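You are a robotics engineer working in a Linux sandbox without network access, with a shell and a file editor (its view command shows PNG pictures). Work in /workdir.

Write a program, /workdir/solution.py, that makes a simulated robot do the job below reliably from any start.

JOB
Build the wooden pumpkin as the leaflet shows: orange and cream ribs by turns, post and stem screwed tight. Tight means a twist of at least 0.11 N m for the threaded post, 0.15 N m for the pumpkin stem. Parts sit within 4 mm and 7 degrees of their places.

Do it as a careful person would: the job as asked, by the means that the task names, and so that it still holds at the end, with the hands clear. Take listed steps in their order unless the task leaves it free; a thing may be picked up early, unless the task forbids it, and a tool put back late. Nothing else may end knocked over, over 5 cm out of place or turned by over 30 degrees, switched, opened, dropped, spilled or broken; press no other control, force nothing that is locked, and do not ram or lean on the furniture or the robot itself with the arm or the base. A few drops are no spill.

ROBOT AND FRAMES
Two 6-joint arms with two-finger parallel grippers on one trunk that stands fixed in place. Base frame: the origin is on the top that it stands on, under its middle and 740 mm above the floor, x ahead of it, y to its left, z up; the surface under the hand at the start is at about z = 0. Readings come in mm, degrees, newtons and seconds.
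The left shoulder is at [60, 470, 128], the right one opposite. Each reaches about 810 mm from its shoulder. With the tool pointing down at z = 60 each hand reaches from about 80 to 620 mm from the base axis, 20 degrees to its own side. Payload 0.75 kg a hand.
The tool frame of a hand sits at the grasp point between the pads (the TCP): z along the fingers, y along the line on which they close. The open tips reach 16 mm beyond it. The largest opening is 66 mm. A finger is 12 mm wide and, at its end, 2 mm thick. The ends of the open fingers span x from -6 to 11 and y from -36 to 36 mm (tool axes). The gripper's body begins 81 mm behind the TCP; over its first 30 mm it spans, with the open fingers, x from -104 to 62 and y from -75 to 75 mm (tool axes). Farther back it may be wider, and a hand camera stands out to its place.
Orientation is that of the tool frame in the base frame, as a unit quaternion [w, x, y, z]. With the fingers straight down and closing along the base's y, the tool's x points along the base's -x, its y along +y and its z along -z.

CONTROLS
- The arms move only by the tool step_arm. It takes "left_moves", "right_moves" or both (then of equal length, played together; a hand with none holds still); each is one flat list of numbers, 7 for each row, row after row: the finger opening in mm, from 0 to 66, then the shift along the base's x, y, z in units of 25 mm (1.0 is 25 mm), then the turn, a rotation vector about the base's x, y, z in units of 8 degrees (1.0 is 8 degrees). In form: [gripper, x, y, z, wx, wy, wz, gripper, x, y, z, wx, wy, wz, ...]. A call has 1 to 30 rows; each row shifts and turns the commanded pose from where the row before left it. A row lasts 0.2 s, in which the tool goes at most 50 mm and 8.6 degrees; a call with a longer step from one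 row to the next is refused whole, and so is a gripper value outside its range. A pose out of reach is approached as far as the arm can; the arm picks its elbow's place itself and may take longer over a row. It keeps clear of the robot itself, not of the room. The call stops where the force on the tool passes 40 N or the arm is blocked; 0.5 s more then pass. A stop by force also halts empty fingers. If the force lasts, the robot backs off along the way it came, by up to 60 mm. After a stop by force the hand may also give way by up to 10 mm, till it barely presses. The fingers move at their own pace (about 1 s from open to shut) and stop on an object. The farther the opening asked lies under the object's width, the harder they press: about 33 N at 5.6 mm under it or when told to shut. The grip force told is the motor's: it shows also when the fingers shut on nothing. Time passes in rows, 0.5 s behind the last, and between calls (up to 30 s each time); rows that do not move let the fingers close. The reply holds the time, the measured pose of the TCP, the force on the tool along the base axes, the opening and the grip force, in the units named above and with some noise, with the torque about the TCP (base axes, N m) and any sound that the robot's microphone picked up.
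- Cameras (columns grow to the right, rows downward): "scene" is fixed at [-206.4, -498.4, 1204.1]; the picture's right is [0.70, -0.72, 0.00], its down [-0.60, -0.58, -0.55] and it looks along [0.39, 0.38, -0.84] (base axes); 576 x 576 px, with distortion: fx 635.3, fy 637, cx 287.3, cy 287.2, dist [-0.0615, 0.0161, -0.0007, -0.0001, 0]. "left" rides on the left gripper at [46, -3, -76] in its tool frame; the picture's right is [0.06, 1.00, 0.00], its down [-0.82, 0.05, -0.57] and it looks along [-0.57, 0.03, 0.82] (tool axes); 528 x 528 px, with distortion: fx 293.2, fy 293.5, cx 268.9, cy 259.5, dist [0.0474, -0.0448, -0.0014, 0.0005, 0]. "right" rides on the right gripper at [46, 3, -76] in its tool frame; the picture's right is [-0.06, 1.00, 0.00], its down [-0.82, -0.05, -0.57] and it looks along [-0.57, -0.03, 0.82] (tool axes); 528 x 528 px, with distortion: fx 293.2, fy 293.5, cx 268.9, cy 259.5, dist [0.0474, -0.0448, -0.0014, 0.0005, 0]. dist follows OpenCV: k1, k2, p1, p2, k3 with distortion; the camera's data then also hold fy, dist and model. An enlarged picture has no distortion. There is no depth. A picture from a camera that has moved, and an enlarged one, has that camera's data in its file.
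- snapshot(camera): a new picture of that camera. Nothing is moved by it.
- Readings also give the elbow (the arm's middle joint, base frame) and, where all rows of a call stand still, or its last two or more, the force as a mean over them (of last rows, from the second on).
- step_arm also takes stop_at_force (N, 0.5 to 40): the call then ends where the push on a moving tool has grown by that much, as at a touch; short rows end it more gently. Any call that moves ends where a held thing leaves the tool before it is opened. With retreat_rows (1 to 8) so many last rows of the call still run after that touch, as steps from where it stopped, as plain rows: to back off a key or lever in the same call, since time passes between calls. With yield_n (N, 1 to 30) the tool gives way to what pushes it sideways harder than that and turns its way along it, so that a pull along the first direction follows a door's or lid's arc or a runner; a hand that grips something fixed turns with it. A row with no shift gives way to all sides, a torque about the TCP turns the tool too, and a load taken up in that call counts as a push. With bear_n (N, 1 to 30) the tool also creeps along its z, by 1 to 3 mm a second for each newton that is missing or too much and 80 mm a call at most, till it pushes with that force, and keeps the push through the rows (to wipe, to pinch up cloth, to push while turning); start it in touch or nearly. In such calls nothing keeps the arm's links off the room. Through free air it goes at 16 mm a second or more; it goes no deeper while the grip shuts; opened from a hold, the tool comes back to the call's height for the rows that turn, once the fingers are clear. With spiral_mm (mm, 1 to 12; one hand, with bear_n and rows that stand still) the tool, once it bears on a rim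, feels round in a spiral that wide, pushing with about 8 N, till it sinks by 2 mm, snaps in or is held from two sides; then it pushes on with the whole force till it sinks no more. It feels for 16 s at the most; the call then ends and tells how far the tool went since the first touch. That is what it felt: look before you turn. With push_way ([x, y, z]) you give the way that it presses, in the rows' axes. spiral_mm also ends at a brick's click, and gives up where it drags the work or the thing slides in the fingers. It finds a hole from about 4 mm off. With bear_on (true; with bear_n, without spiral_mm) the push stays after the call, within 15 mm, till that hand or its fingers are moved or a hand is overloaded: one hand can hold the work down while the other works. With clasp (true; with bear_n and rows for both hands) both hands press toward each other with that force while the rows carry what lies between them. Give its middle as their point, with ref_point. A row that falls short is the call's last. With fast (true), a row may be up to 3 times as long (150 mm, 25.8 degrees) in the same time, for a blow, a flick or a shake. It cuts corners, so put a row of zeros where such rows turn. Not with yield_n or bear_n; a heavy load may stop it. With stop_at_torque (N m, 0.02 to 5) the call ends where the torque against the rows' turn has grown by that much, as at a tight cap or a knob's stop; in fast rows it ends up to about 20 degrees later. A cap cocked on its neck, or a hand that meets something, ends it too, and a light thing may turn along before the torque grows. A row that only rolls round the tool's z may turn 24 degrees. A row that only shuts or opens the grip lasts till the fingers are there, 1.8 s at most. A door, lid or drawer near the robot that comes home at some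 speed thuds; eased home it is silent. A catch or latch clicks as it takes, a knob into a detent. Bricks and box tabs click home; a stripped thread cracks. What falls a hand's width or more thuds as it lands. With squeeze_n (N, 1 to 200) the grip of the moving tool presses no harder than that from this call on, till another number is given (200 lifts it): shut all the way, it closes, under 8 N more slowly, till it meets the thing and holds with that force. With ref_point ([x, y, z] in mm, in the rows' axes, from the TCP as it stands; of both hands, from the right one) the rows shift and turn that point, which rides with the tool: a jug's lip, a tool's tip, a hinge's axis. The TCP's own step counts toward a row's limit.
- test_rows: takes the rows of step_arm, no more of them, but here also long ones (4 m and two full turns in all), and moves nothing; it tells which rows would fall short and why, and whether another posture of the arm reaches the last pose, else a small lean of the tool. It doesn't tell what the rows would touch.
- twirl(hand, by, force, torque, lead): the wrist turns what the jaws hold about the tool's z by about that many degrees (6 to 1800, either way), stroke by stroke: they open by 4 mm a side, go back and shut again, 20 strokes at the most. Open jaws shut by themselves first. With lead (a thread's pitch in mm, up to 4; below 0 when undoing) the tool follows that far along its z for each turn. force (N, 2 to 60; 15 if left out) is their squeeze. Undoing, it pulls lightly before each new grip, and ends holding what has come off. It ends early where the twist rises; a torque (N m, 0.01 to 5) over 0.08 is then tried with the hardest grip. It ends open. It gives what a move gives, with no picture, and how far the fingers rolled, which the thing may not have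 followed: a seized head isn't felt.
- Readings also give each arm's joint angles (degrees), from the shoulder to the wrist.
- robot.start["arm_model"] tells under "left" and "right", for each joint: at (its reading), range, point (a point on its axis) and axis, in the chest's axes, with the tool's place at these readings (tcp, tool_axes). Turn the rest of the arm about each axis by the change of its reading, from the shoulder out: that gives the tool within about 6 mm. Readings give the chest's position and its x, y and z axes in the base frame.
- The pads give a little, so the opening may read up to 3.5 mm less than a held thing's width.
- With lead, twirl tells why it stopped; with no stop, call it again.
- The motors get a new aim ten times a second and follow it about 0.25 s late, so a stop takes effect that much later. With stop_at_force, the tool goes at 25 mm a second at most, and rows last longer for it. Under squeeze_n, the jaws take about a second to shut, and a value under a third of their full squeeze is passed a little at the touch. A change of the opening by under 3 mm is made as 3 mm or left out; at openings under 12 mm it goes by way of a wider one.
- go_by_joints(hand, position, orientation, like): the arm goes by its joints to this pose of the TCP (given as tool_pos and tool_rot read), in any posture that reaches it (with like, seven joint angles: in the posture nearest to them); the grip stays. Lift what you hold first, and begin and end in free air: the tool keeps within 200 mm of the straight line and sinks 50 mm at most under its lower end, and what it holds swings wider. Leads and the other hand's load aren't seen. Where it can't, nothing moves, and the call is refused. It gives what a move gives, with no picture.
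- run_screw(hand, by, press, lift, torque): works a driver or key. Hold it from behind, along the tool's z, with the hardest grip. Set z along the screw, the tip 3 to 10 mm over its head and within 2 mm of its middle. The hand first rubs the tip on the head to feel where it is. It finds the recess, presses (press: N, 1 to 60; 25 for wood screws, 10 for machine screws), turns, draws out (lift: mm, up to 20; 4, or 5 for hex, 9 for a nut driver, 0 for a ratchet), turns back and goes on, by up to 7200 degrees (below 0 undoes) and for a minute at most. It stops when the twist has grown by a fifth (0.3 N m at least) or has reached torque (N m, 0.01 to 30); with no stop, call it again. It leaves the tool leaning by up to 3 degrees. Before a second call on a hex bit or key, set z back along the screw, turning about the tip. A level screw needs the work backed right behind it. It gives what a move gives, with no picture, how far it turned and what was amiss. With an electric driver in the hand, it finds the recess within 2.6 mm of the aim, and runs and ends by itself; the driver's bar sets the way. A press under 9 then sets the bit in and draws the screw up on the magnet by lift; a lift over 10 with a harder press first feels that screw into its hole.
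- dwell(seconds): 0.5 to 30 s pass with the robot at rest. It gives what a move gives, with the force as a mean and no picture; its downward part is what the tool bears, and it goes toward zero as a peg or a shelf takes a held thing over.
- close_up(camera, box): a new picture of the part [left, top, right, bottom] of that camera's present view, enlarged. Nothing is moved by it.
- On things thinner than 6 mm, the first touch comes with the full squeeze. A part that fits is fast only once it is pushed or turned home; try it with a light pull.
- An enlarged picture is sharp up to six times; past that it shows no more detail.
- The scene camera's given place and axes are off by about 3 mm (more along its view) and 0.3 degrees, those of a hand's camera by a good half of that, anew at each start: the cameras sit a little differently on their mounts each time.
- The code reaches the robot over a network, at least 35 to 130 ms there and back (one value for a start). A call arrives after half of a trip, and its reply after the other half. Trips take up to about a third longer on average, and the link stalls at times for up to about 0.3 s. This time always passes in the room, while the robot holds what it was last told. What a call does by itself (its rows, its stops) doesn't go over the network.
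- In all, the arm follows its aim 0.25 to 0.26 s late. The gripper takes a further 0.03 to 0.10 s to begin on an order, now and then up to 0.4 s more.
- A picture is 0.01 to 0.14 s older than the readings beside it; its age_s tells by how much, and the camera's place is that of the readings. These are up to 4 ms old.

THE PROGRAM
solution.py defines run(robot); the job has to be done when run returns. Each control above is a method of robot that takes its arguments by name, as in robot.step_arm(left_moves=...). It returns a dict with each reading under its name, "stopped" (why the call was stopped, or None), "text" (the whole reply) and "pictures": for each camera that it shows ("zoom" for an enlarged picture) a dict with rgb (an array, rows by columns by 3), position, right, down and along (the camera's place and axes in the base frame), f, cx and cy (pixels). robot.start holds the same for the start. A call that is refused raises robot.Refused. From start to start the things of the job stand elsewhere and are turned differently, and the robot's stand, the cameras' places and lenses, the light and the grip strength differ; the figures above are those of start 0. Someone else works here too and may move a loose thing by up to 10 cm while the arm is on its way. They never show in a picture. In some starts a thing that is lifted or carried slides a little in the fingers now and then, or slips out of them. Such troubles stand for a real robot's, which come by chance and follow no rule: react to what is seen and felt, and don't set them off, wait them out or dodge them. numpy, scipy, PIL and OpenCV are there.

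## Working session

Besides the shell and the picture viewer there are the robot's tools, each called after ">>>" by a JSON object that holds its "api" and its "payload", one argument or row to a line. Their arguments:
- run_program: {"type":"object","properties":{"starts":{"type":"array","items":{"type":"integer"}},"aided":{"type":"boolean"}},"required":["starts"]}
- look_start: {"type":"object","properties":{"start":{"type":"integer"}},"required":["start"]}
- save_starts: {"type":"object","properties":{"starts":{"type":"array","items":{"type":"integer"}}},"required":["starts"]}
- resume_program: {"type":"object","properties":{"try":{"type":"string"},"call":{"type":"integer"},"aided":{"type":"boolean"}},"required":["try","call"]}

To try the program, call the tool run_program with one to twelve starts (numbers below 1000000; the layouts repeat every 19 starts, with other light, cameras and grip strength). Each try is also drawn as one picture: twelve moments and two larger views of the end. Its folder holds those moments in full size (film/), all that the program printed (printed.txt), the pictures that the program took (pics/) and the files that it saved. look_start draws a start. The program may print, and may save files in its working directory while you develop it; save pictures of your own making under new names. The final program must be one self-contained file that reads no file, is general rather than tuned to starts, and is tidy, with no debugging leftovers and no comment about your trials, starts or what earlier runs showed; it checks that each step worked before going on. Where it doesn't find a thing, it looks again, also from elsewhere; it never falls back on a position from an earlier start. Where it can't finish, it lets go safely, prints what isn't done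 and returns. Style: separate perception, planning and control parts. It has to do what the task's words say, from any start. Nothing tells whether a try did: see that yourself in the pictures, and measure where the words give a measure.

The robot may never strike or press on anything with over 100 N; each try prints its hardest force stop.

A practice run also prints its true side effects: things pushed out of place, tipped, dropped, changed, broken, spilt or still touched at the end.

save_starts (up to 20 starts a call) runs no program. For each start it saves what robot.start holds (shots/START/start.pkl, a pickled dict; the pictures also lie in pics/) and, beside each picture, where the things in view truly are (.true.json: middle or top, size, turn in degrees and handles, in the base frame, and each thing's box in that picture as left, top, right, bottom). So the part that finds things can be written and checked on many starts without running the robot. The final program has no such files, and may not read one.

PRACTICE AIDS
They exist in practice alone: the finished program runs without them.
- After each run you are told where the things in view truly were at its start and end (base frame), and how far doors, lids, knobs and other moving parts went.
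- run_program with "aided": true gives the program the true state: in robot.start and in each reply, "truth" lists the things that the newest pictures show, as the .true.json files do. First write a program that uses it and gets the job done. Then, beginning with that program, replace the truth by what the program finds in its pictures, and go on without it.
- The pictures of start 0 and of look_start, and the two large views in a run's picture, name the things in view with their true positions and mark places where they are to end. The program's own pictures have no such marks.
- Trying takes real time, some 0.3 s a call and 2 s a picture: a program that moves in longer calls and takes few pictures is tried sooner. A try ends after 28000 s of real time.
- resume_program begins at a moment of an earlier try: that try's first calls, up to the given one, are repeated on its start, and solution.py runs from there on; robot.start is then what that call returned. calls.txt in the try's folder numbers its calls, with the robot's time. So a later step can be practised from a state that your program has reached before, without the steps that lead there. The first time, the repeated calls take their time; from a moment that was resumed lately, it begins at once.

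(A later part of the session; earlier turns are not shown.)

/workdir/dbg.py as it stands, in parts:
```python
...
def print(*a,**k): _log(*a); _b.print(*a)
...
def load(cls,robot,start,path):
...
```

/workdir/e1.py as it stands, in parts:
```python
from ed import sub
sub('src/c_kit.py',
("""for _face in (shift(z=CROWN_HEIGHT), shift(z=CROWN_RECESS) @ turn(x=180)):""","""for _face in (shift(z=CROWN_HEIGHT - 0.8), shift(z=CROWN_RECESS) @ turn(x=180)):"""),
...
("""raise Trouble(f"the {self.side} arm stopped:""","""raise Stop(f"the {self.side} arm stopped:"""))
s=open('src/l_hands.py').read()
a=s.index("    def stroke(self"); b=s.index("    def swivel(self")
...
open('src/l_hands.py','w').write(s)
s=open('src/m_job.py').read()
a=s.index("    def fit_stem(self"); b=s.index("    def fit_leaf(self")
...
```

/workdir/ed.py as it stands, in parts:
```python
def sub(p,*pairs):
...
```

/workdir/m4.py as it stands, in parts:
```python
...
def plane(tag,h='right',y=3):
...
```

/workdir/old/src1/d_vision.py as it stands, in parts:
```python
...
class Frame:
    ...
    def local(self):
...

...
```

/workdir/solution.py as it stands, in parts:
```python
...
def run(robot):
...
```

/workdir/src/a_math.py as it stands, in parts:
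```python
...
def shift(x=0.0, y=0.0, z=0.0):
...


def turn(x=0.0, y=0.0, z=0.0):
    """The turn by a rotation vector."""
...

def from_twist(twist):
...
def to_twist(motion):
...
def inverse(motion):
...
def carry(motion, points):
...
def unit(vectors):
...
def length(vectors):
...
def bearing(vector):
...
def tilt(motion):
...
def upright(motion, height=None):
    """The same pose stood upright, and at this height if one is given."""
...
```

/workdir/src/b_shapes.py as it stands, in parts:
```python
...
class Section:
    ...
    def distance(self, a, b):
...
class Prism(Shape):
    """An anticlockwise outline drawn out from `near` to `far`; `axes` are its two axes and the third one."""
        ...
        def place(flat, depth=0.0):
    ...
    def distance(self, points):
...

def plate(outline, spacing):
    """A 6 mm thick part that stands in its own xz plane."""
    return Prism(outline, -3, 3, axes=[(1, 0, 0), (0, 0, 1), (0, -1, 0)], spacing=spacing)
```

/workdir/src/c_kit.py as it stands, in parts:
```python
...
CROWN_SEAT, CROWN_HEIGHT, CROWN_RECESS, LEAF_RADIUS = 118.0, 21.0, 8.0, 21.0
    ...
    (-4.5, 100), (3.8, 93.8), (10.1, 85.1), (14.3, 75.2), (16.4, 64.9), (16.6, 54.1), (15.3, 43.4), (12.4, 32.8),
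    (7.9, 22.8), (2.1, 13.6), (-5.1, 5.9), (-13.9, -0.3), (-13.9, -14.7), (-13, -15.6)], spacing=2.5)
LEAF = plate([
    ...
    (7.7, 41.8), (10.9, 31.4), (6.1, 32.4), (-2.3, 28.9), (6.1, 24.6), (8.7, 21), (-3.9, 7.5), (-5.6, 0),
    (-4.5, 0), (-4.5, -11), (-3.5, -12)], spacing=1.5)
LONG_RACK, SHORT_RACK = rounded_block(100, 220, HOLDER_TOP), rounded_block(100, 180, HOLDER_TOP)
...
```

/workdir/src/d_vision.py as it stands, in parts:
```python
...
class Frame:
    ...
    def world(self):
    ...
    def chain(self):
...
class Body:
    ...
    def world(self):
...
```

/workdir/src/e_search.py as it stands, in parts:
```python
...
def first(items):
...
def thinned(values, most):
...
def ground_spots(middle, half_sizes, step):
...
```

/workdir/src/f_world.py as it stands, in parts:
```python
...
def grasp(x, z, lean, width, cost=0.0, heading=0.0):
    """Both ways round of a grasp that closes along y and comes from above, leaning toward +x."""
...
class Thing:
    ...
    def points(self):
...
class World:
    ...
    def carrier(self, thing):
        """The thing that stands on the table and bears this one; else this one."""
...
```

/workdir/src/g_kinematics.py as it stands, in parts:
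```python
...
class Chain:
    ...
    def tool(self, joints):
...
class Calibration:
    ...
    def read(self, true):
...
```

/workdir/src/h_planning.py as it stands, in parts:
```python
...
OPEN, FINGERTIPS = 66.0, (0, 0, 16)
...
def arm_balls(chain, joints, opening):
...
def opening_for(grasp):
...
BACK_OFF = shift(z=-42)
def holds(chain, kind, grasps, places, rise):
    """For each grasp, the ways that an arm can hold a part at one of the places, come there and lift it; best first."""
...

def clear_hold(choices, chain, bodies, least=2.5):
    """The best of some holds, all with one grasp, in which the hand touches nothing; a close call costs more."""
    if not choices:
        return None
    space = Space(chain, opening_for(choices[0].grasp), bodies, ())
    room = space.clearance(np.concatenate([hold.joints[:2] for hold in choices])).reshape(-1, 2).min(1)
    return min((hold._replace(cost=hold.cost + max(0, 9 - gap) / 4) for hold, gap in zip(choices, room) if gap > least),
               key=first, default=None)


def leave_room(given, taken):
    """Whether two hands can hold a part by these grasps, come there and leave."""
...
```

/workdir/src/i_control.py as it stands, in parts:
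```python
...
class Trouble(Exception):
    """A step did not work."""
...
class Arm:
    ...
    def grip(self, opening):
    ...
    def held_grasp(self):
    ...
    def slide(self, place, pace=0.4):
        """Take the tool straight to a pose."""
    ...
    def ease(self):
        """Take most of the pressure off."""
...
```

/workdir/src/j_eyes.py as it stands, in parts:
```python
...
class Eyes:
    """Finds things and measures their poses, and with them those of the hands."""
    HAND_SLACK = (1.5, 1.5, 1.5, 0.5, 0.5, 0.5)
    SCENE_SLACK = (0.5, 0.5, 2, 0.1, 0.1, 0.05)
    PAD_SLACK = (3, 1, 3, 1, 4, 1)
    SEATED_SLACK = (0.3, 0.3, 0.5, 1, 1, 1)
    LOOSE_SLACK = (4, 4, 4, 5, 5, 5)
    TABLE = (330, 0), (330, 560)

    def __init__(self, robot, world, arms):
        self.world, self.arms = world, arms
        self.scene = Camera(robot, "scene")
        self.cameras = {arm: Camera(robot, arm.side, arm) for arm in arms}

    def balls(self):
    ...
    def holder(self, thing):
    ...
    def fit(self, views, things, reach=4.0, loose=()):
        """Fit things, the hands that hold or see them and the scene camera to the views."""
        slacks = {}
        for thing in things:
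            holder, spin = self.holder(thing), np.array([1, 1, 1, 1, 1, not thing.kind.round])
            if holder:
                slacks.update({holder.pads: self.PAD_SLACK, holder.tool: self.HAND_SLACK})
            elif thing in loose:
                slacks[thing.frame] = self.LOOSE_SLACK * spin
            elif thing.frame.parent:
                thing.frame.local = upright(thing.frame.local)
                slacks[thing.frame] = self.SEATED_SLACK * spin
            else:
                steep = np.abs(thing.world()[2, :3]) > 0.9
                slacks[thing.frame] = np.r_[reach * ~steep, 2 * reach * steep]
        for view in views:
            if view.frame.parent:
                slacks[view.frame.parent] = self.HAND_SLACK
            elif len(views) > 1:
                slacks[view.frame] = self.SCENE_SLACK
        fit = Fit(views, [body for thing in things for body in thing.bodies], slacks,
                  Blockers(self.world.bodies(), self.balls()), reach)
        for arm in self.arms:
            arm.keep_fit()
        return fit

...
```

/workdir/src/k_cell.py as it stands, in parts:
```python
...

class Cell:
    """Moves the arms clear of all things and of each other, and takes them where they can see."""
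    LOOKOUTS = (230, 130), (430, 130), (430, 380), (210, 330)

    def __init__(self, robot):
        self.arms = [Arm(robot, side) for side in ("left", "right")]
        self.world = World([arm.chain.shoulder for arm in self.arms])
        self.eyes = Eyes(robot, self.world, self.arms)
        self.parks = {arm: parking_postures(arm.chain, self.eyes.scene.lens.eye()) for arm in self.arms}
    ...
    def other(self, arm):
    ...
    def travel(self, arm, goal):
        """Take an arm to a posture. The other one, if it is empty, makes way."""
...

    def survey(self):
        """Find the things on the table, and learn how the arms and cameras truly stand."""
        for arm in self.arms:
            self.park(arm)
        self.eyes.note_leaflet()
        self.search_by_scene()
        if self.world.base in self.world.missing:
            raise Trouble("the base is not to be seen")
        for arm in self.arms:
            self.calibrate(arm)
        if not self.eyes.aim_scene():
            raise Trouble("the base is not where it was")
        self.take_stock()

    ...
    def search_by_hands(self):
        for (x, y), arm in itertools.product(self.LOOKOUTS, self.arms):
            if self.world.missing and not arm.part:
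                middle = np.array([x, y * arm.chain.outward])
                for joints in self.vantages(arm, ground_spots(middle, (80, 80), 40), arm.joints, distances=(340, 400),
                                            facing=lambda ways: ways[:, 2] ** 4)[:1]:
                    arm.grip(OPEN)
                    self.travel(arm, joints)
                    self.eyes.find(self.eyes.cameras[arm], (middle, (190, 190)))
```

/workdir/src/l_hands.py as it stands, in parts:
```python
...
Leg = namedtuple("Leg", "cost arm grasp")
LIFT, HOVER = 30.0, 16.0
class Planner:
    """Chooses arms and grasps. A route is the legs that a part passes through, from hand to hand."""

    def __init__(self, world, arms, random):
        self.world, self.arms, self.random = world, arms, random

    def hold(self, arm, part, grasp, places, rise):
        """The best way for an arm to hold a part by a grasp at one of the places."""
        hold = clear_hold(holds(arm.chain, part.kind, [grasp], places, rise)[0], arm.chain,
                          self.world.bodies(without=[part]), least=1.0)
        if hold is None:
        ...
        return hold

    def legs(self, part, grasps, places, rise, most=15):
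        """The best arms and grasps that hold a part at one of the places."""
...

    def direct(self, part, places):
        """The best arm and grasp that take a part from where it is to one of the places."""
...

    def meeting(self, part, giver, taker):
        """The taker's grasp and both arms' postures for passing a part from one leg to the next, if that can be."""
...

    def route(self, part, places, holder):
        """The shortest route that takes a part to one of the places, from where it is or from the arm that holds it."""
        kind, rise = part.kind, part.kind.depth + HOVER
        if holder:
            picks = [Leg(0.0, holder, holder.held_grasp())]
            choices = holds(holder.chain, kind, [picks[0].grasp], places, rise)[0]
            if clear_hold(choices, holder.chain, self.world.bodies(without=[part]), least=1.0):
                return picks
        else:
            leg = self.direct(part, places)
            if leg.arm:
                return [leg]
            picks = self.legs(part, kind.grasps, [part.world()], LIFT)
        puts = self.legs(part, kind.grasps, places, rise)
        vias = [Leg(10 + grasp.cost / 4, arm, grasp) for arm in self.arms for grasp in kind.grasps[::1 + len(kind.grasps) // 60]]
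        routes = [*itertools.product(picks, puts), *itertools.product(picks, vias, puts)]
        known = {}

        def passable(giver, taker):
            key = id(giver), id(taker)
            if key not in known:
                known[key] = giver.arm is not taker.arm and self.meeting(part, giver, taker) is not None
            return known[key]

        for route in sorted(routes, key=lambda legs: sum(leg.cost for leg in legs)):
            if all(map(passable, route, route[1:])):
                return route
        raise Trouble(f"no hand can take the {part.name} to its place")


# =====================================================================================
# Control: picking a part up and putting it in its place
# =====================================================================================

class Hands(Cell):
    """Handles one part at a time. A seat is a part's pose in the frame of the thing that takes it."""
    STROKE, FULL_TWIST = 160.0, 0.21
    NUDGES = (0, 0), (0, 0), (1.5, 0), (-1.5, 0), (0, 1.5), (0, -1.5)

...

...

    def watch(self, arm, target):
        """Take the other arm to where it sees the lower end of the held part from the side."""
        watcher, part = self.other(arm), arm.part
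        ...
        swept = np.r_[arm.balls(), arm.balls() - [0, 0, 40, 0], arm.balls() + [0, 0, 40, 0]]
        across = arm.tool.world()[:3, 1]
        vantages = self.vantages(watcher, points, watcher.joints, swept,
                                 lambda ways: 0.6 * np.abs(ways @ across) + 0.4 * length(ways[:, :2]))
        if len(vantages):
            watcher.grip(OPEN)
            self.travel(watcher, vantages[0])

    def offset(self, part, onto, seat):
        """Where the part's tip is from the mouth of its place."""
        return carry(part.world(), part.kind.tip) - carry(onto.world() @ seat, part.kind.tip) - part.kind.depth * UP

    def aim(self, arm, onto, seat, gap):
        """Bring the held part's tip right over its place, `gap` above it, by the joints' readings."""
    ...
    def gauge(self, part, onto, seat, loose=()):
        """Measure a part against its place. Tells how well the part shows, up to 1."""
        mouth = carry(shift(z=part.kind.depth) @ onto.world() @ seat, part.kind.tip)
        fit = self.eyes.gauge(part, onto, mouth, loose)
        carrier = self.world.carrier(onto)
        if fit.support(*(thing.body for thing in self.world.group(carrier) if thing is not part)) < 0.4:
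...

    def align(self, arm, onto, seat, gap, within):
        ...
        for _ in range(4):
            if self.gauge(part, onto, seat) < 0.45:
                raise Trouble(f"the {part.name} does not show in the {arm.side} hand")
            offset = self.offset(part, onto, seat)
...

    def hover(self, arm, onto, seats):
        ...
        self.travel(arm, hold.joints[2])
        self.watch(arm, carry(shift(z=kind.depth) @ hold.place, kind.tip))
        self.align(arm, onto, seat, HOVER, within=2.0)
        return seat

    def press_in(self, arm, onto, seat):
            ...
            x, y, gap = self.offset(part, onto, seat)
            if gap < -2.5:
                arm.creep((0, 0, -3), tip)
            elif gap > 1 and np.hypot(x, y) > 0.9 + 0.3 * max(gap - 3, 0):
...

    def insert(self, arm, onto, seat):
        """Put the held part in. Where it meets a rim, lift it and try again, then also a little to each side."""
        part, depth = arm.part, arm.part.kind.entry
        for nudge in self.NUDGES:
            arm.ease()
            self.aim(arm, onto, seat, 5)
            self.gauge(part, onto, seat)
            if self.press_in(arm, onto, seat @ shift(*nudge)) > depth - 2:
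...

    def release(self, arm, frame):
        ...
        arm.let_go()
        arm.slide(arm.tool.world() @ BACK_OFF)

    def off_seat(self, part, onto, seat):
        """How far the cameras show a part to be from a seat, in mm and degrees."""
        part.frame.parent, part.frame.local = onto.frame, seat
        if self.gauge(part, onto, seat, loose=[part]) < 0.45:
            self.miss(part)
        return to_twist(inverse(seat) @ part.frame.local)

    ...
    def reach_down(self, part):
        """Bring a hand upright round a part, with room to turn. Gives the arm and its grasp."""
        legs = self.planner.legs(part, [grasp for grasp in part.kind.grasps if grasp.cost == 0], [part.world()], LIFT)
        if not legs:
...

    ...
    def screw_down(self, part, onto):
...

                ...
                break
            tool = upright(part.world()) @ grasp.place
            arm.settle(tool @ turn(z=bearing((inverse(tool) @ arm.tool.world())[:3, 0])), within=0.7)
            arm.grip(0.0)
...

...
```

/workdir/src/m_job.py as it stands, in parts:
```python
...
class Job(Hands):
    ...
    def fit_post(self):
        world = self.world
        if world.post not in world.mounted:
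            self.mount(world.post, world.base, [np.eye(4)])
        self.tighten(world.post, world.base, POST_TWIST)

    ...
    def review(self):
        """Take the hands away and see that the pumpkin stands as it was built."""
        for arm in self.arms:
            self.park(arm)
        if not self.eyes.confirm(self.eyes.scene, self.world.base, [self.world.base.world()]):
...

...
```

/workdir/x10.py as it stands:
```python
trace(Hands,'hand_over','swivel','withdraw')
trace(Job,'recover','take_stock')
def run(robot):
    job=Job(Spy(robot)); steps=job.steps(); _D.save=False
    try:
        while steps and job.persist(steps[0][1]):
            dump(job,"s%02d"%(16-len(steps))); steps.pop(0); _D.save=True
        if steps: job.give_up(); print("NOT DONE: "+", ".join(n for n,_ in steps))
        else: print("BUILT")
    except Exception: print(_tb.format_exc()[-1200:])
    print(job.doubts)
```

View /workdir/m.png

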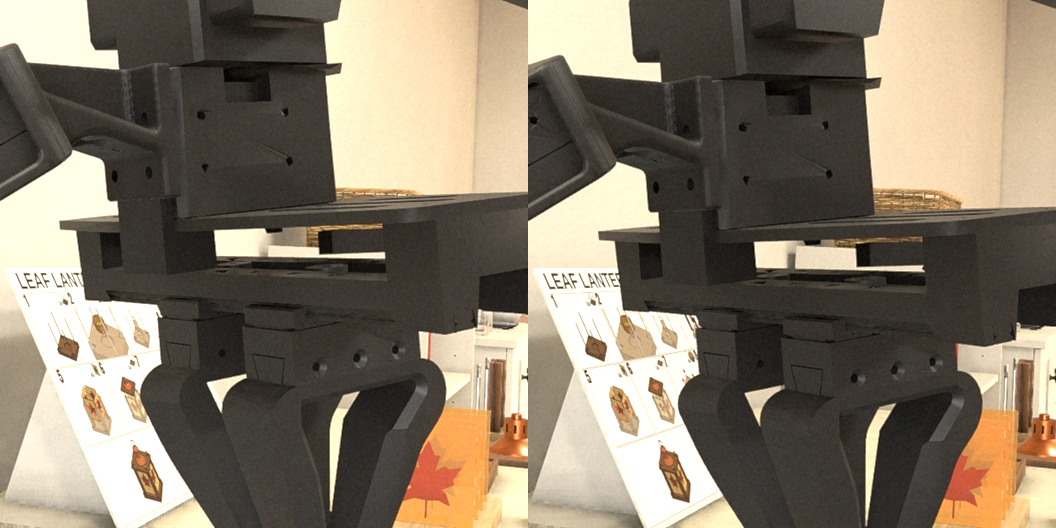

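```bash
cd /workdir && python3 -c "
import cv2,glob,numpy as np,os
f=glob.glob('runs/039_start2/pics/1178_left.png')[0]; im=cv2.imread(f)
cv2.imwrite('m.png',cv2.resize(im[20:200,190:370][::-1,::-1],None,fx=4,fy=4,interpolation=cv2.INTER_CUBIC))"
```

```text
(no output)
```

View /workdir/m.png

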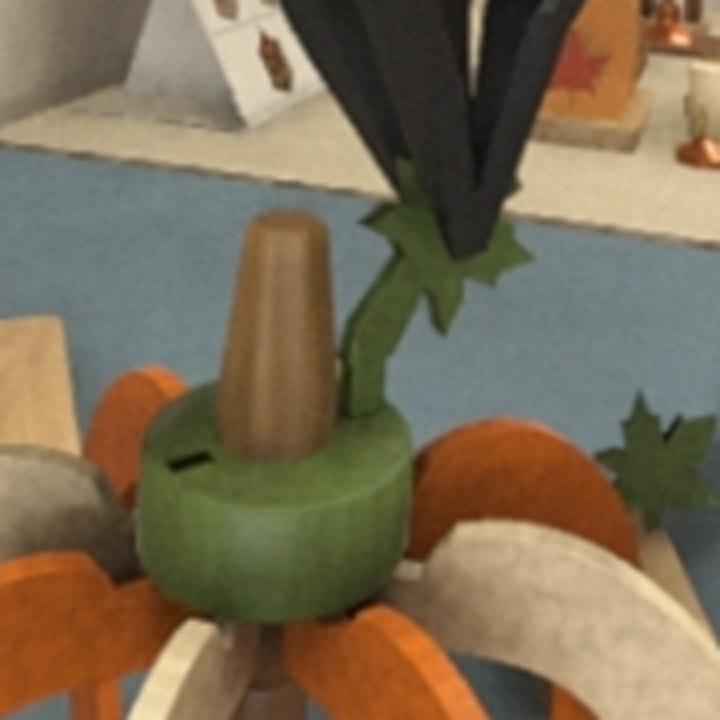

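```bash
cd /workdir && awk -F'[][]' '$2+0>735 && $2+0<880' runs/038_start3/printed.txt | grep -E "gauge|pressed|TROUBLE|ROUTE|CHECK|recover|TRUE green|STOP|OFFSEAT" | sed -E 's/ +[0-9]+s cpu +[0-9]+\] +/] /' | cut -c1-150 | head -50; echo; grep -B6 -A14 "^Trouble: no hand" runs/038_start5/printed.txt | grep -v "  fit" | sed -E 's/ +[0-9]+s cpu +[0-9]+\] +/] /' | cut -c1-150 | head -50
```

```text
[736] gauge [ 0.12 -0.24  5.87] [ 0.05 -0.02 -0.08] sup 0.92 [-0.26 -0.16  1.01 -0.1  -0.38  0.14]
[751] pressed 15.4 calls 15 [-4.9 -9.2  8.4] [0.36 0.52 0.46 0.05 0.11 0.31]
[754] gauge [  0.58   0.34 -14.84] [-0.61 -1.56 -0.02] sup 0.95 [-0.81 -0.25  1.03 -0.8   2.41  0.25]
[760] gauge [  0.84   0.63 -14.8 ] [0.17 0.05 0.1 ] sup 0.94
[760] OFFSEAT cream rib [-0.79  0.63  1.2   0.17  0.05  0.1 ]
[760] CHECKPOINT s09 call 760
[760] ROUTE crown [('left', 3.4, [-2.0, 4.0, 20.0], 30)]
[770] TRUE green crown (250, 140, 14, -91, 0)
[771] TRUE green crown (250, 140, 17, -91, 1)
[773] TRUE green crown (250, 141, 22, -91, 2)
[774] TRUE green crown (250, 141, 26, -91, 2)
[775] TRUE green crown (250, 141, 37, -91, 2)
[777] TRUE green crown (242, -16, 193, -55, 1)
[782] gauge [ 1.34  4.81 16.29] [ 0.92 -0.16 -0.08] sup 0.95 [-3.69  0.17 -1.28  0.37 -0.96  0.1 ]
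[783] TRUE green crown (241, -21, 193, -55, 1)
[786] gauge [-0.09  1.11 15.32] [ 0.75 -0.99 -0.47] sup 0.94 [-3.7   0.2  -1.26  0.47 -0.95  0.13]
[787] TRUE green crown (242, -22, 183, -55, 1)
[789] TRUE green crown (240, -22, 182, -55, 1)
[791] gauge [-0.91  0.38  4.75] [ 0.24 -0.16  0.56] sup 0.91 [-3.71  0.14 -1.27  0.37 -0.92  0.15]
[792] TRUE green crown (241, -23, 181, -54, 0)
[793] TRUE green crown (241, -22, 178, -55, 1)
[794] TRUE green crown (242, -23, 174, -55, 1)
[796] TRUE green crown (242, -23, 170, -55, 1)
[797] TRUE green crown (242, -23, 166, -55, 1)
[798] TRUE green crown (242, -23, 164, -55, 1)
[799] TRUE green crown (242, -23, 161, -55, 1)
[800] TRUE green crown (242, -23, 159, -55, 1)
[801] TRUE green crown (242, -23, 155, -54, 1)
[802] TRUE green crown (242, -23, 154, -55, 1)
[803] TRUE green crown (242, -23, 153, -54, 0)
[813] pressed 33.8 calls 22 [ 0.  -0.1 17.4] [0.35 0.51 0.43 0.09 0.1  0.29]
[816] gauge [  0.43  -0.39 -24.44] [ 0.04 -1.39  0.85] sup 0.94 [ -3.2    0.18 -12.41   0.69  -2.18   0.05]
[818] TRUE green crown (242, -23, 153, -51, 2)
[819] TRUE green crown (242, -23, 153, -42, 0)
[822] gauge [  0.97  -0.31 -23.92] [-0.18 -0.08 13.05] sup 0.96
[822] OFFSEAT crown [ 0.82  0.59  0.08 -0.18 -0.08 13.05]
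[822] recover
[831] ROUTE crown [('right', 3.9, [2.0, -1.0, 21.0], 15)]
[841] TRUE green crown (241, -22, 157, -42, 1)
[842] TRUE green crown (242, -23, 158, -41, 1)
[843] TRUE green crown (242, -23, 160, -41, 1)
[844] TRUE green crown (242, -23, 163, -41, 1)
[845] TRUE green crown (242, -23, 166, -41, 1)
[846] TRUE green crown (242, -23, 169, -41, 1)
[847] TRUE green crown (243, -22, 181, -41, 1)
[848] TRUE green crown (242, -23, 190, -55, 1)
[852] gauge [-0.11  0.19 13.2 ] [-0.39 -0.8   0.06] sup 0.94 [ 0.21 -0.15 -0.02 -0.01 -0.41 -0.  ]
[854] TRUE green crown (242, -23, 181, -56, 1)
[856] TRUE green crown (242, -22, 183, -56, 1)
[857] TRUE green crown (243, -23, 182, -55, 1)

[614] release left
[614] release left
[620] gauge [ -0.57  -0.14 -15.65] [-1.69  0.08  0.13] sup 0.94
[620] OFFSEAT cream rib [-0.5   0.73  0.35 -1.69  0.08  0.13]
[620] CHECKPOINT s06 call 620
Trouble: no hand can take the cream rib to its place.
[620] recover
[620] withdraw left
[621] withdraw right
[624] take_stock
[625] confirm scene base True [213.37 -78.55  24.  ] 0
[626] confirm scene long rack True [396.45 286.22  -0.  ] 0
[627] confirm scene short rack True [ 504.87 -270.88   -0.  ] 0
[628] confirm scene leaf block True [ 281.1  -354.12   -0.  ] 0
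[629] confirm scene crown True [196.75 121.04  -0.  ] 0
[630] confirm scene stem True [ 229.07 -224.02    0.  ] 0
Trouble: no hand can take the cream rib to its place.
[630] recover
[630] withdraw left
[631] withdraw right
[631] take_stock
[632] confirm scene base True [213.36 -78.59  24.  ] 0
[633] confirm scene long rack True [396.44 286.23  -0.  ] 0
[634] confirm scene short rack True [ 504.82 -270.9    -0.  ] 0
[635] confirm scene leaf block True [ 281.12 -354.13   -0.  ] 0
[636] confirm scene crown True [196.75 121.06  -0.  ] 0
```

```bash
cd /workdir && grep ROUTE runs/038_start5/printed.txt | sed -E 's/ +[0-9]+s cpu +[0-9]+\] +/] /' | cut -c1-150; cat > p3.py <<'EOF'
exec(open('p1.py').read().split("if __name__")[0])
_s=say; exec(open('dbg.py').read().split("def dump")[1].split("_creep=")[0].join(["def dump",""]))
import pickle as _pickle
class Spy:
    def __init__(s,r): pass
def ck(run,name):
    return load(Job,None,int(run.split('start')[1])%19,f'runs/{run}/{name}.pkl')
def limit(w,arm,part,g,joints):
    balls=arm_balls(arm.chain,joints,opening_for(g))[len(UPPER_ARM):]; res=[]
    for t in w.things:
        if t is part or w.carrier(t) in w.missing: continue
        d=t.body.shape.distance(carry(inverse(t.world()),balls[:,:3]))-balls[:,3]; res.append((float(d.min().round(1)),t.name,carry(inverse(arm.chain.tool(joints)),balls[d.argmin(),:3]).round().tolist()))
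    return sorted(res,key=first)[:2]
if __name__=='__main__':
    c=ck('038_start5','s06'); w=c.world
    for r in w.ribs:
        if r in w.mounted: continue
        print(r.name,r.holder.name,round(bearing((w.base.world()@c.shares[r])[:3,0])),[round(float(c.planner.direct(r,[w.base.world()@s]).cost),1) for s in RIB_SEATS])
    print([round(bearing((w.base.world()@s)[:3,0])) for s in RIB_SEATS],[ (r.name,round(bearing(r.world()[:3,0]))) for r in w.mounted])
    r=[r for r in w.ribs if r not in w.mounted][0]; k=r.kind
    for arm in c.arms:
        picks=holds(arm.chain,k,k.grasps,[r.world()],LIFT); puts=holds(arm.chain,k,k.grasps,[w.base.world()@c.shares[r]],32)
        for g,a,b in zip(k.grasps,picks,puts):
            if a and b: print(arm.side,g.place[:3,3],round(180-tilt(g.place)),round(a[0].cost,1),round(b[0].cost,1),limit(w,arm,r,g,a[0].joints[0])[:1],limit(w,arm,r,g,b[0].joints[0]))
EOF
python3 p3.py
```

```text
[ 51] ROUTE post [('left', 2.4, [0.0, 0.0, 114.0], 30)]
[334] ROUTE orange rib [('left', 7.9, [-28.0, 0.0, 116.0], 30)]
[394] ROUTE orange rib [('left', 2.2, [9.0, 0.0, 108.0], 20)]
[449] ROUTE orange rib [('right', 1.1, [-8.0, 0.0, 117.0], 10)]
[508] ROUTE orange rib [('right', 3.6, [-8.0, 0.0, 117.0], 20)]
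[553] ROUTE cream rib [('left', 1.1, [-8.0, 0.0, 117.0], 20)]
[637] ROUTE cream rib [('left', 6.8, [-8.0, 0.0, 117.0], 30)]
[701] ROUTE cream rib [('right', 0.6, [-8.0, 0.0, 117.0], 10)]
[771] ROUTE cream rib [('right', 4.0, [-8.0, 0.0, 117.0], 10)]
[831] ROUTE crown [('left', 4.7, [-4.0, 2.0, 20.0], 30)]
[893] ROUTE stem [('right', 1.6, [0.0, 0.0, 25.0], 30)]
[1152] ROUTE leaf [('right', 1.8, [20.0, 0.0, 35.0], 10)]
[1206] ROUTE leaf [('right', 3.1, [20.0, 0.0, 35.0], 10)]
cream rib long rack -140 [inf, 2.0, 2.2, inf, inf, inf, 7.4, inf]
cream rib short rack -50 [1.1, 2.8, 3.8, 4.1, 3.7, 2.9, 1.8, 0.6]
cream rib short rack 130 [1.1, 2.9, 4.0, 3.9, 2.8, 2.7, 1.8, 0.5]
[-5, 40, 85, 130, 175, -140, -95, -50] [('post', 40), ('orange rib', -95), ('orange rib', 85), ('orange rib', -5), ('orange rib', 175), ('cream rib', 40)]
left [ -8.   0. 117.] 30 3.7 2.6 [(101.2, 'long rack', [5.0, 14.0, 14.0])] [(2.3, 'orange rib', [11.0, -23.0, -28.0]), (5.1, 'orange rib', [11.0, 23.0, -28.0])]
left [ -8.   0. 117.] 30 1.4 3.1 [(101.2, 'long rack', [-5.0, -14.0, 14.0])] [(2.3, 'orange rib', [-11.0, 23.0, -28.0]), (5.1, 'orange rib', [-11.0, -23.0, -28.0])]
```

```bash
cd /workdir && cat > p4.py <<'EOF'
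exec(open('p3.py').read().split("if __name__=='__main__':\n    c=ck")[0])
c=ck('038_start5','s06'); w=c.world
r=[r for r in w.ribs if r not in w.mounted][0]; k=r.kind; P=c.planner
picks=P.legs(r,k.grasps,[r.world()],LIFT,most=99); puts=P.legs(r,k.grasps,[w.base.world()@c.shares[r]],32,most=99)
f=lambda l:(l.arm.side[0],round(float(l.cost),1),int(l.grasp.place[0,3]),round(180-tilt(l.grasp.place)))
print([f(l) for l in picks]); print([f(l) for l in puts])
for a in picks:
    for b in puts:
        if a.arm is not b.arm and leave_room(a.grasp,b.grasp): print(f(a),f(b),P.meeting(r,a,b) is not None)
G=k.grasps[::2]
for a in G: print(int(a.place[0,3]),int(a.place[2,3]),round(180-tilt(a.place)),''.join(str(sum(leave_room(x,y) for x in k.grasps[2*i:2*i+2] for y in k.grasps[2*j:2*j+2])) for i in [[g is a for g in G].index(True)] for j in range(len(G))))
EOF
python3 p4.py | cut -c1-900
```

```text
[('l', 0.0, -8, 0), ('l', 0.1, -8, 10), ('l', 0.1, -8, 10), ('l', 0.3, 9, 10), ('l', 0.4, -8, 20), ('l', 0.4, -8, 20), ('l', 0.6, 9, 20), ('l', 0.8, -8, 30), ('l', 1.0, 9, 30), ('l', 1.2, -28, 15), ('l', 2.0, -8, 20), ('l', 2.0, 9, 20), ('l', 2.1, -8, 30), ('l', 2.1, -8, 30), ('l', 2.2, 9, 30), ('l', 2.3, 9, 40), ('l', 2.4, -8, 10), ('l', 2.4, 9, 10), ('l', 2.8, -8, 0), ('l', 3.1, 9, 40), ('l', 3.2, 25, 40), ('l', 3.3, -8, 10), ('l', 3.7, -8, 20), ('l', 3.9, 25, 40), ('l', 4.4, -8, 30), ('l', 4.7, -28, 15), ('l', 4.9, 9, 50), ('l', 4.9, 9, 50), ('l', 5.7, 25, 55), ('l', 6.4, 25, 55), ('l', 6.5, 25, 70), ('l', 7.9, 25, 70)]
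[('r', 2.7, -8, 10), ('r', 2.9, -8, 20), ('r', 3.9, -8, 10), ('r', 4.2, -8, 20)]
('l', 3.9, 25, 40) ('r', 2.9, -8, 20) True
('l', 3.9, 25, 40) ('r', 4.2, -8, 20) True
('l', 5.7, 25, 55) ('r', 2.7, -8, 10) True
('l', 5.7, 25, 55) ('r', 2.9, -8, 20) True
('l', 5.7, 25, 55) ('r', 3.9, -8, 10) True
('l', 5.7, 25, 55) ('r', 4.2, -8, 20) True
('l', 6.4, 25, 55) ('r', 2.9, -8, 20) True
('l', 6.5, 25, 70) ('r', 2.7, -8, 10) True
('l', 6.5, 25, 70) ('r', 2.9, -8, 20) True
('l', 6.5, 25, 70) ('r', 3.9, -8, 10) True
('l', 6.5, 25, 70) ('r', 4.2, -8, 20) True
('l', 7.9, 25, 70) ('r', 2.7, -8, 10) True
('l', 7.9, 25, 70) ('r', 2.9, -8, 20) True
('l', 7.9, 25, 70) ('r', 4.2, -8, 20) True
-8 117 30 000000000000244000444444
-8 117 20 000000000000234000444444
-8 117 10 000000000000023000444444
-8 117 0 000000000000003000444444
-8 117 10 000000000000001000444444
-8 117 20 000000000000000000344444
-8 117 30 000000000000000000344444
9 108 10 000000000000000000444444
9 108 20 000000000000000200344444
9 108 30 000000000000000300344444
9 108 40 000000000000000430044444
9 108 50 000000000000000433044444
25 86 40 220000000000000432044444
25 86 55 432000000000000443044444
25 86 70 443310000000000444034444
-28 116 45 000000002344444000444444
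-28 116 30 000000000033344000444444
-28 116 15 000000000003234000444444
31 58 90 444443343300000444000044
14 17 135 444444444444443444004400
29 58 90 444444444444444444040004
29 58 90 444444444444444444040040
21 26 90 444444444444444444400400
21 26 90 444444444444444444404000
```

```bash
cd /workdir && cat > e2.py <<'EOF'
from ed import sub
sub('src/b_shapes.py',('''def plate(outline, spacing):
    """A 6 mm thick part that stands in its own xz plane."""
    return Prism(outline, -3, 3, axes''','''def plate(outline, thickness, spacing):
    """A flat part that stands in its own xz plane."""
    return Prism(outline, -thickness / 2, thickness / 2, axes'''))
sub('src/c_kit.py',("(-13, -15.6)], spacing=2.5)","(-13, -15.6)], 6.0, spacing=2.5)"),("(-3.5, -12)], spacing=1.5)","(-3.5, -12)], 5.2, spacing=1.5)"))
sub('src/j_eyes.py',("""                thing.frame.local = upright(thing.frame.local)
                slacks[thing.frame] = self.SEATED_SLACK * spin
""","""                seat = self.world.mounted.get(thing, thing.home)
                thing.frame.local = seat @ from_twist(0.8 * to_twist(inverse(seat) @ thing.frame.local))
                slacks[thing.frame] = self.SCREW_SLACK if thing.kind.round else self.SEATED_SLACK
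"""),
("""    LOOSE_SLACK =""","""    SCREW_SLACK = (0.3, 0.3, 1, 0.3, 0.3, 0)
    LOOSE_SLACK ="""),
("""            holder, spin = self.holder(thing), np.array([1, 1, 1, 1, 1, not thing.kind.round])
""","""            holder = self.holder(thing)
"""),
("self.LOOSE_SLACK * spin","self.LOOSE_SLACK * np.array([1, 1, 1, 1, 1, not thing.kind.round])"))
sub('src/h_planning.py',("""def clear_hold(choices, chain, bodies, least=2.5):
    \"\"\"The best of some holds, all with one grasp, in which the hand touches nothing; a close call costs more.\"\"\"""",
"""def clear_hold(choices, chain, bodies):
    \"\"\"The best of some holds, all with one grasp. The less room the hand has, the more a hold costs.\"\"\""""),
("""    return min((hold._replace(cost=hold.cost + max(0, 9 - gap) / 4) for hold, gap in zip(choices, room) if gap > least),
               key=first, default=None)""","""    return min((hold._replace(cost=hold.cost + (max(0, 9 - gap) / 4) ** 2)
                for hold, gap in zip(choices, room) if gap > -3), key=first, default=None)"""))
s=open('src/l_hands.py').read()
a=s.index("    def hold(self"); b=s.index("    def direct(self")
s=s[:a]+'''    def best_hold(self, arm, part, grasp, places, rise):
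        """The best way for an arm to hold a part by a grasp at one of the places, if there is any."""
        return clear_hold(holds(arm.chain, part.kind, [grasp], places, rise)[0], arm.chain,
                          self.world.bodies(without=[part]))

    def hold(self, arm, part, grasp, places, rise):
        hold = self.best_hold(arm, part, grasp, places, rise)
        if hold is None:
            raise Trouble(f"the {arm.side} hand has no room to hold the {part.name}")
        return hold

    def legs(self, part, grasps, places, rise):
        """The arms and grasps that hold a part at one of the places, best first."""
        bodies = self.world.bodies(without=[part])
        found = [(arm, clear_hold(choices, arm.chain, bodies))
                 for arm in self.arms for choices in holds(arm.chain, part.kind, grasps, places, rise)]
        return sorted((Leg(hold.cost + hold.grasp.cost, arm, hold.grasp) for arm, hold in found if hold), key=first)

'''+s[b:]
a=s.index("    def route(self"); b=s.index("# ====",a)
s=s[:a]+'''    def route(self, part, places, holder):
        """The best route that takes a part to one of the places, from where it is or from the arm that holds it."""
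        kind, rise = part.kind, part.kind.depth + HOVER
        if holder:
            hold = self.best_hold(holder, part, holder.held_grasp(), places, rise)
            direct = Leg(hold.cost if hold else np.inf, holder, holder.held_grasp())
        else:
            direct = self.direct(part, places)
        if direct.cost < self.HAND_OVER_COST:
            return [direct]
        picks = [direct._replace(cost=0.0)] if holder else self.legs(part, kind.grasps, [part.world()], LIFT)[:50]
        puts = self.legs(part, kind.grasps, places, rise)[:50]
        vias = [Leg(grasp.cost / 4, arm, grasp) for arm in self.arms for grasp in thinned_list(kind.grasps, 60)]
        routes = [[direct], *itertools.product(picks, puts), *itertools.product(picks, vias, puts)]
        known = {}

        def cost(route):
            return sum(leg.cost + self.HAND_OVER_COST for leg in route)

        def passable(giver, taker):
            key = id(giver), id(taker)
            if key not in known:
                known[key] = giver.arm is not taker.arm and self.meeting(part, giver, taker) is not None
            return known[key]

        for route in sorted(routes, key=cost):
            if cost(route) < np.inf and all(map(passable, route, route[1:])):
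                return route
        raise Trouble(f"no hand can take the {part.name} to its place")


'''.replace("thinned_list(kind.grasps, 60)","kind.grasps[::1 + len(kind.grasps) // 60]").replace("for arm in self.arms for grasp in kind.grasps[::","for arm in self.arms\n                for grasp in kind.grasps[::")+s[b:]
open('src/l_hands.py','w').write(s)
sub('src/l_hands.py',
('''from hand to hand."""
''','''from hand to hand."""
    HAND_OVER_COST = 8.0
'''),
("NUDGES = (0, 0), (0, 0), (1.5, 0), (-1.5, 0), (0, 1.5), (0, -1.5)","NUDGES = (0, 0), (0, 0), (0, 0), (0, 1.3), (0, -1.3), (1.3, 0), (-1.3, 0)"),
('''    def watch(self, arm, target):
        """Take the other arm to where it sees the lower end of the held part from the side."""''','''    def watch(self, arm, target, line):
        """Take the other arm to where it sees the lower end of the held part from the side, at best along a line."""'''),
('''        across = arm.tool.world()[:3, 1]
        vantages = self.vantages(watcher, points, watcher.joints, swept,
                                 lambda ways: 0.6 * np.abs(ways @ across) + 0.4 * length(ways[:, :2]))
        if len(vantages):
            watcher.grip(OPEN)
            self.travel(watcher, vantages[0])
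''','''        self.look_toward(watcher, points, others=swept,
                         facing=lambda ways: 0.6 * np.abs(ways @ line) + 0.4 * from_side(ways))
'''),
("""        self.watch(arm, carry(shift(z=kind.depth) @ hold.place, kind.tip))
""","""        self.watch(arm, mouth(part, onto, seat), arm.tool.world()[:3, 1])
"""),
("""        return carry(part.world(), part.kind.tip) - carry(onto.world() @ seat, part.kind.tip) - part.kind.depth * UP
""","""        return carry(part.world(), part.kind.tip) - mouth(part, onto, seat)
"""),
("""        mouth = carry(shift(z=part.kind.depth) @ onto.world() @ seat, part.kind.tip)
        fit = self.eyes.gauge(part, onto, mouth, loose)
""","""        fit = self.eyes.gauge(part, onto, mouth(part, onto, seat), loose)
"""),
('''class Hands(Cell):''','''def mouth(part, onto, seat):
    """Where a part's tip is as it begins to go in."""
    return carry(onto.world() @ seat, part.kind.tip) + part.kind.depth * UP


class Hands(Cell):'''),
("""            if gap < -2.5:
                arm.creep""","""            if gap < -part.kind.depth - 2:
                break
            if gap < -2.5:
                arm.creep"""),
('''        """Put the held part in. Where it meets a rim, lift it and try again, then also a little to each side."""
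        part, depth = arm.part, arm.part.kind.entry
        for nudge in self.NUDGES:
            arm.ease()
            self.aim(arm, onto, seat, 5)
''','''        """Put the held part in. Where it meets a rim, look from another side; then try a little to each side."""
        part, depth, target = arm.part, arm.part.kind.entry, mouth(arm.part, onto, seat)
        for count, nudge in enumerate(self.NUDGES):
            arm.ease()
            self.aim(arm, onto, seat, 5)
            if count in (1, 2):
                self.watch(arm, target, unit(np.cross(target - self.other(arm).eye.world()[:3, 3], UP)))
'''),
("""            self.gauge(part, onto, seat, loose=[part])
            if abs(to_twist""","""            self.gauge(part, onto, seat)
            if abs(to_twist"""),
("""            tool = upright(part.world()) @ grasp.place
            arm.settle""","""            tool = upright(onto.world() @ seat) @ grasp.place
            tool[:2, 3] = carry(part.world(), grasp.place[:3, 3])[:2]
            arm.settle"""),
("""        arm.slide(arm.tool.world() @ BACK_OFF)
        if borne < 0.1""","""        arm.slide(arm.tool.world() @ BACK_OFF)
        self.look_toward(arm, thinned(part.points(), 30), facing=from_side)
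        if borne < 0.1"""),
("grasp.cost == 0], [part.world()], LIFT)","grasp.cost == 0], [part.world()], LIFT)"))
sub('src/k_cell.py',
('''class Cell:''','''def from_above(ways):
    return ways[:, 2] ** 4


def from_side(ways):
    return length(ways[:, :2])


class Cell:'''),
('''    def survey(self):''','''    def look_toward(self, arm, points, **wishes):
        """Take an empty hand to its best vantage on some points; say whether it has one."""
        vantages = self.vantages(arm, points, arm.joints, **wishes)
        if len(vantages):
            arm.grip(OPEN)
            self.travel(arm, vantages[0])
        return len(vantages) > 0

    def survey(self):'''),
('''                for joints in self.vantages(arm, ground_spots(middle, (80, 80), 40), arm.joints, distances=(340, 400),
                                            facing=lambda ways: ways[:, 2] ** 4)[:1]:
                    arm.grip(OPEN)
                    self.travel(arm, joints)
''','''                if self.look_toward(arm, ground_spots(middle, (80, 80), 40), distances=(340, 400), facing=from_above):
'''))
sub('src/m_job.py',('''        world = self.world
        self.gauge(world.crown, world.post, world.mounted[world.crown], loose=[world.crown])
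''','''        world, points = self.world, thinned(self.world.crown.points(), 30)
        arm = min(self.arms, key=lambda arm: length(arm.tool.world()[:3, 3] - points[0]))
        self.look_toward(arm, points, facing=from_above)
        self.gauge(world.crown, world.post, world.mounted[world.crown], loose=[world.crown])
        world.mounted[world.crown] = shift(z=CROWN_SEAT) @ turn(z=bearing(world.crown.frame.local[:3, 0]))
'''))
EOF
python3 e2.py && (python3 p1.py 0 1 2 3 4 5 6 7 8 9 > o1.txt 2>&1 &  python3 p1.py 10 11 12 13 14 15 16 17 18 > o2.txt 2>&1; wait); cat o1.txt o2.txt | grep -E "FAIL|>|Error|^6 |^5 "; ./mk.sh src/[a-y]_*.py dbg.py x10.py
```

```text
5 post:l2.2/30 [('r', 1.5)] l0.9/20 l4.6/30 r0.6/10 r3.3/10 l8.5/30 l1.9/20 r1.1/10 r2.7/20 crown:l4.5/30 [('r', 2.9)] stem:r1.1/20 [('r', 1.5)] [('r', 2.9)] leaf:? leaf:? 1s
6 post:l2.1/30 [('r', 1.0)] l1.0/20 l3.7/30 ? ? l6.7/30 l1.8/20 ? ? crown:l3.7/15 [('r', 2.3)] stem:r4.3/30 [('r', 1.0)] [('r', 2.3)] leaf:r2.2/0 leaf:r1.1/10 1s
14 post:l2.0/30 [('r', 2.6)] l1.1/30>r3.6/45 l1.4/20 r2.7/0 r0.8/10 l1.1/20 l6.3/30 r0.0/0>l1.1/70>r3.1/20 r0.6/10 crown:l4.3/30 [('r', 3.9)] stem:r1.3/30 [('r', 2.6)] [('r', 3.9)] leaf:? leaf:? 1s
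```

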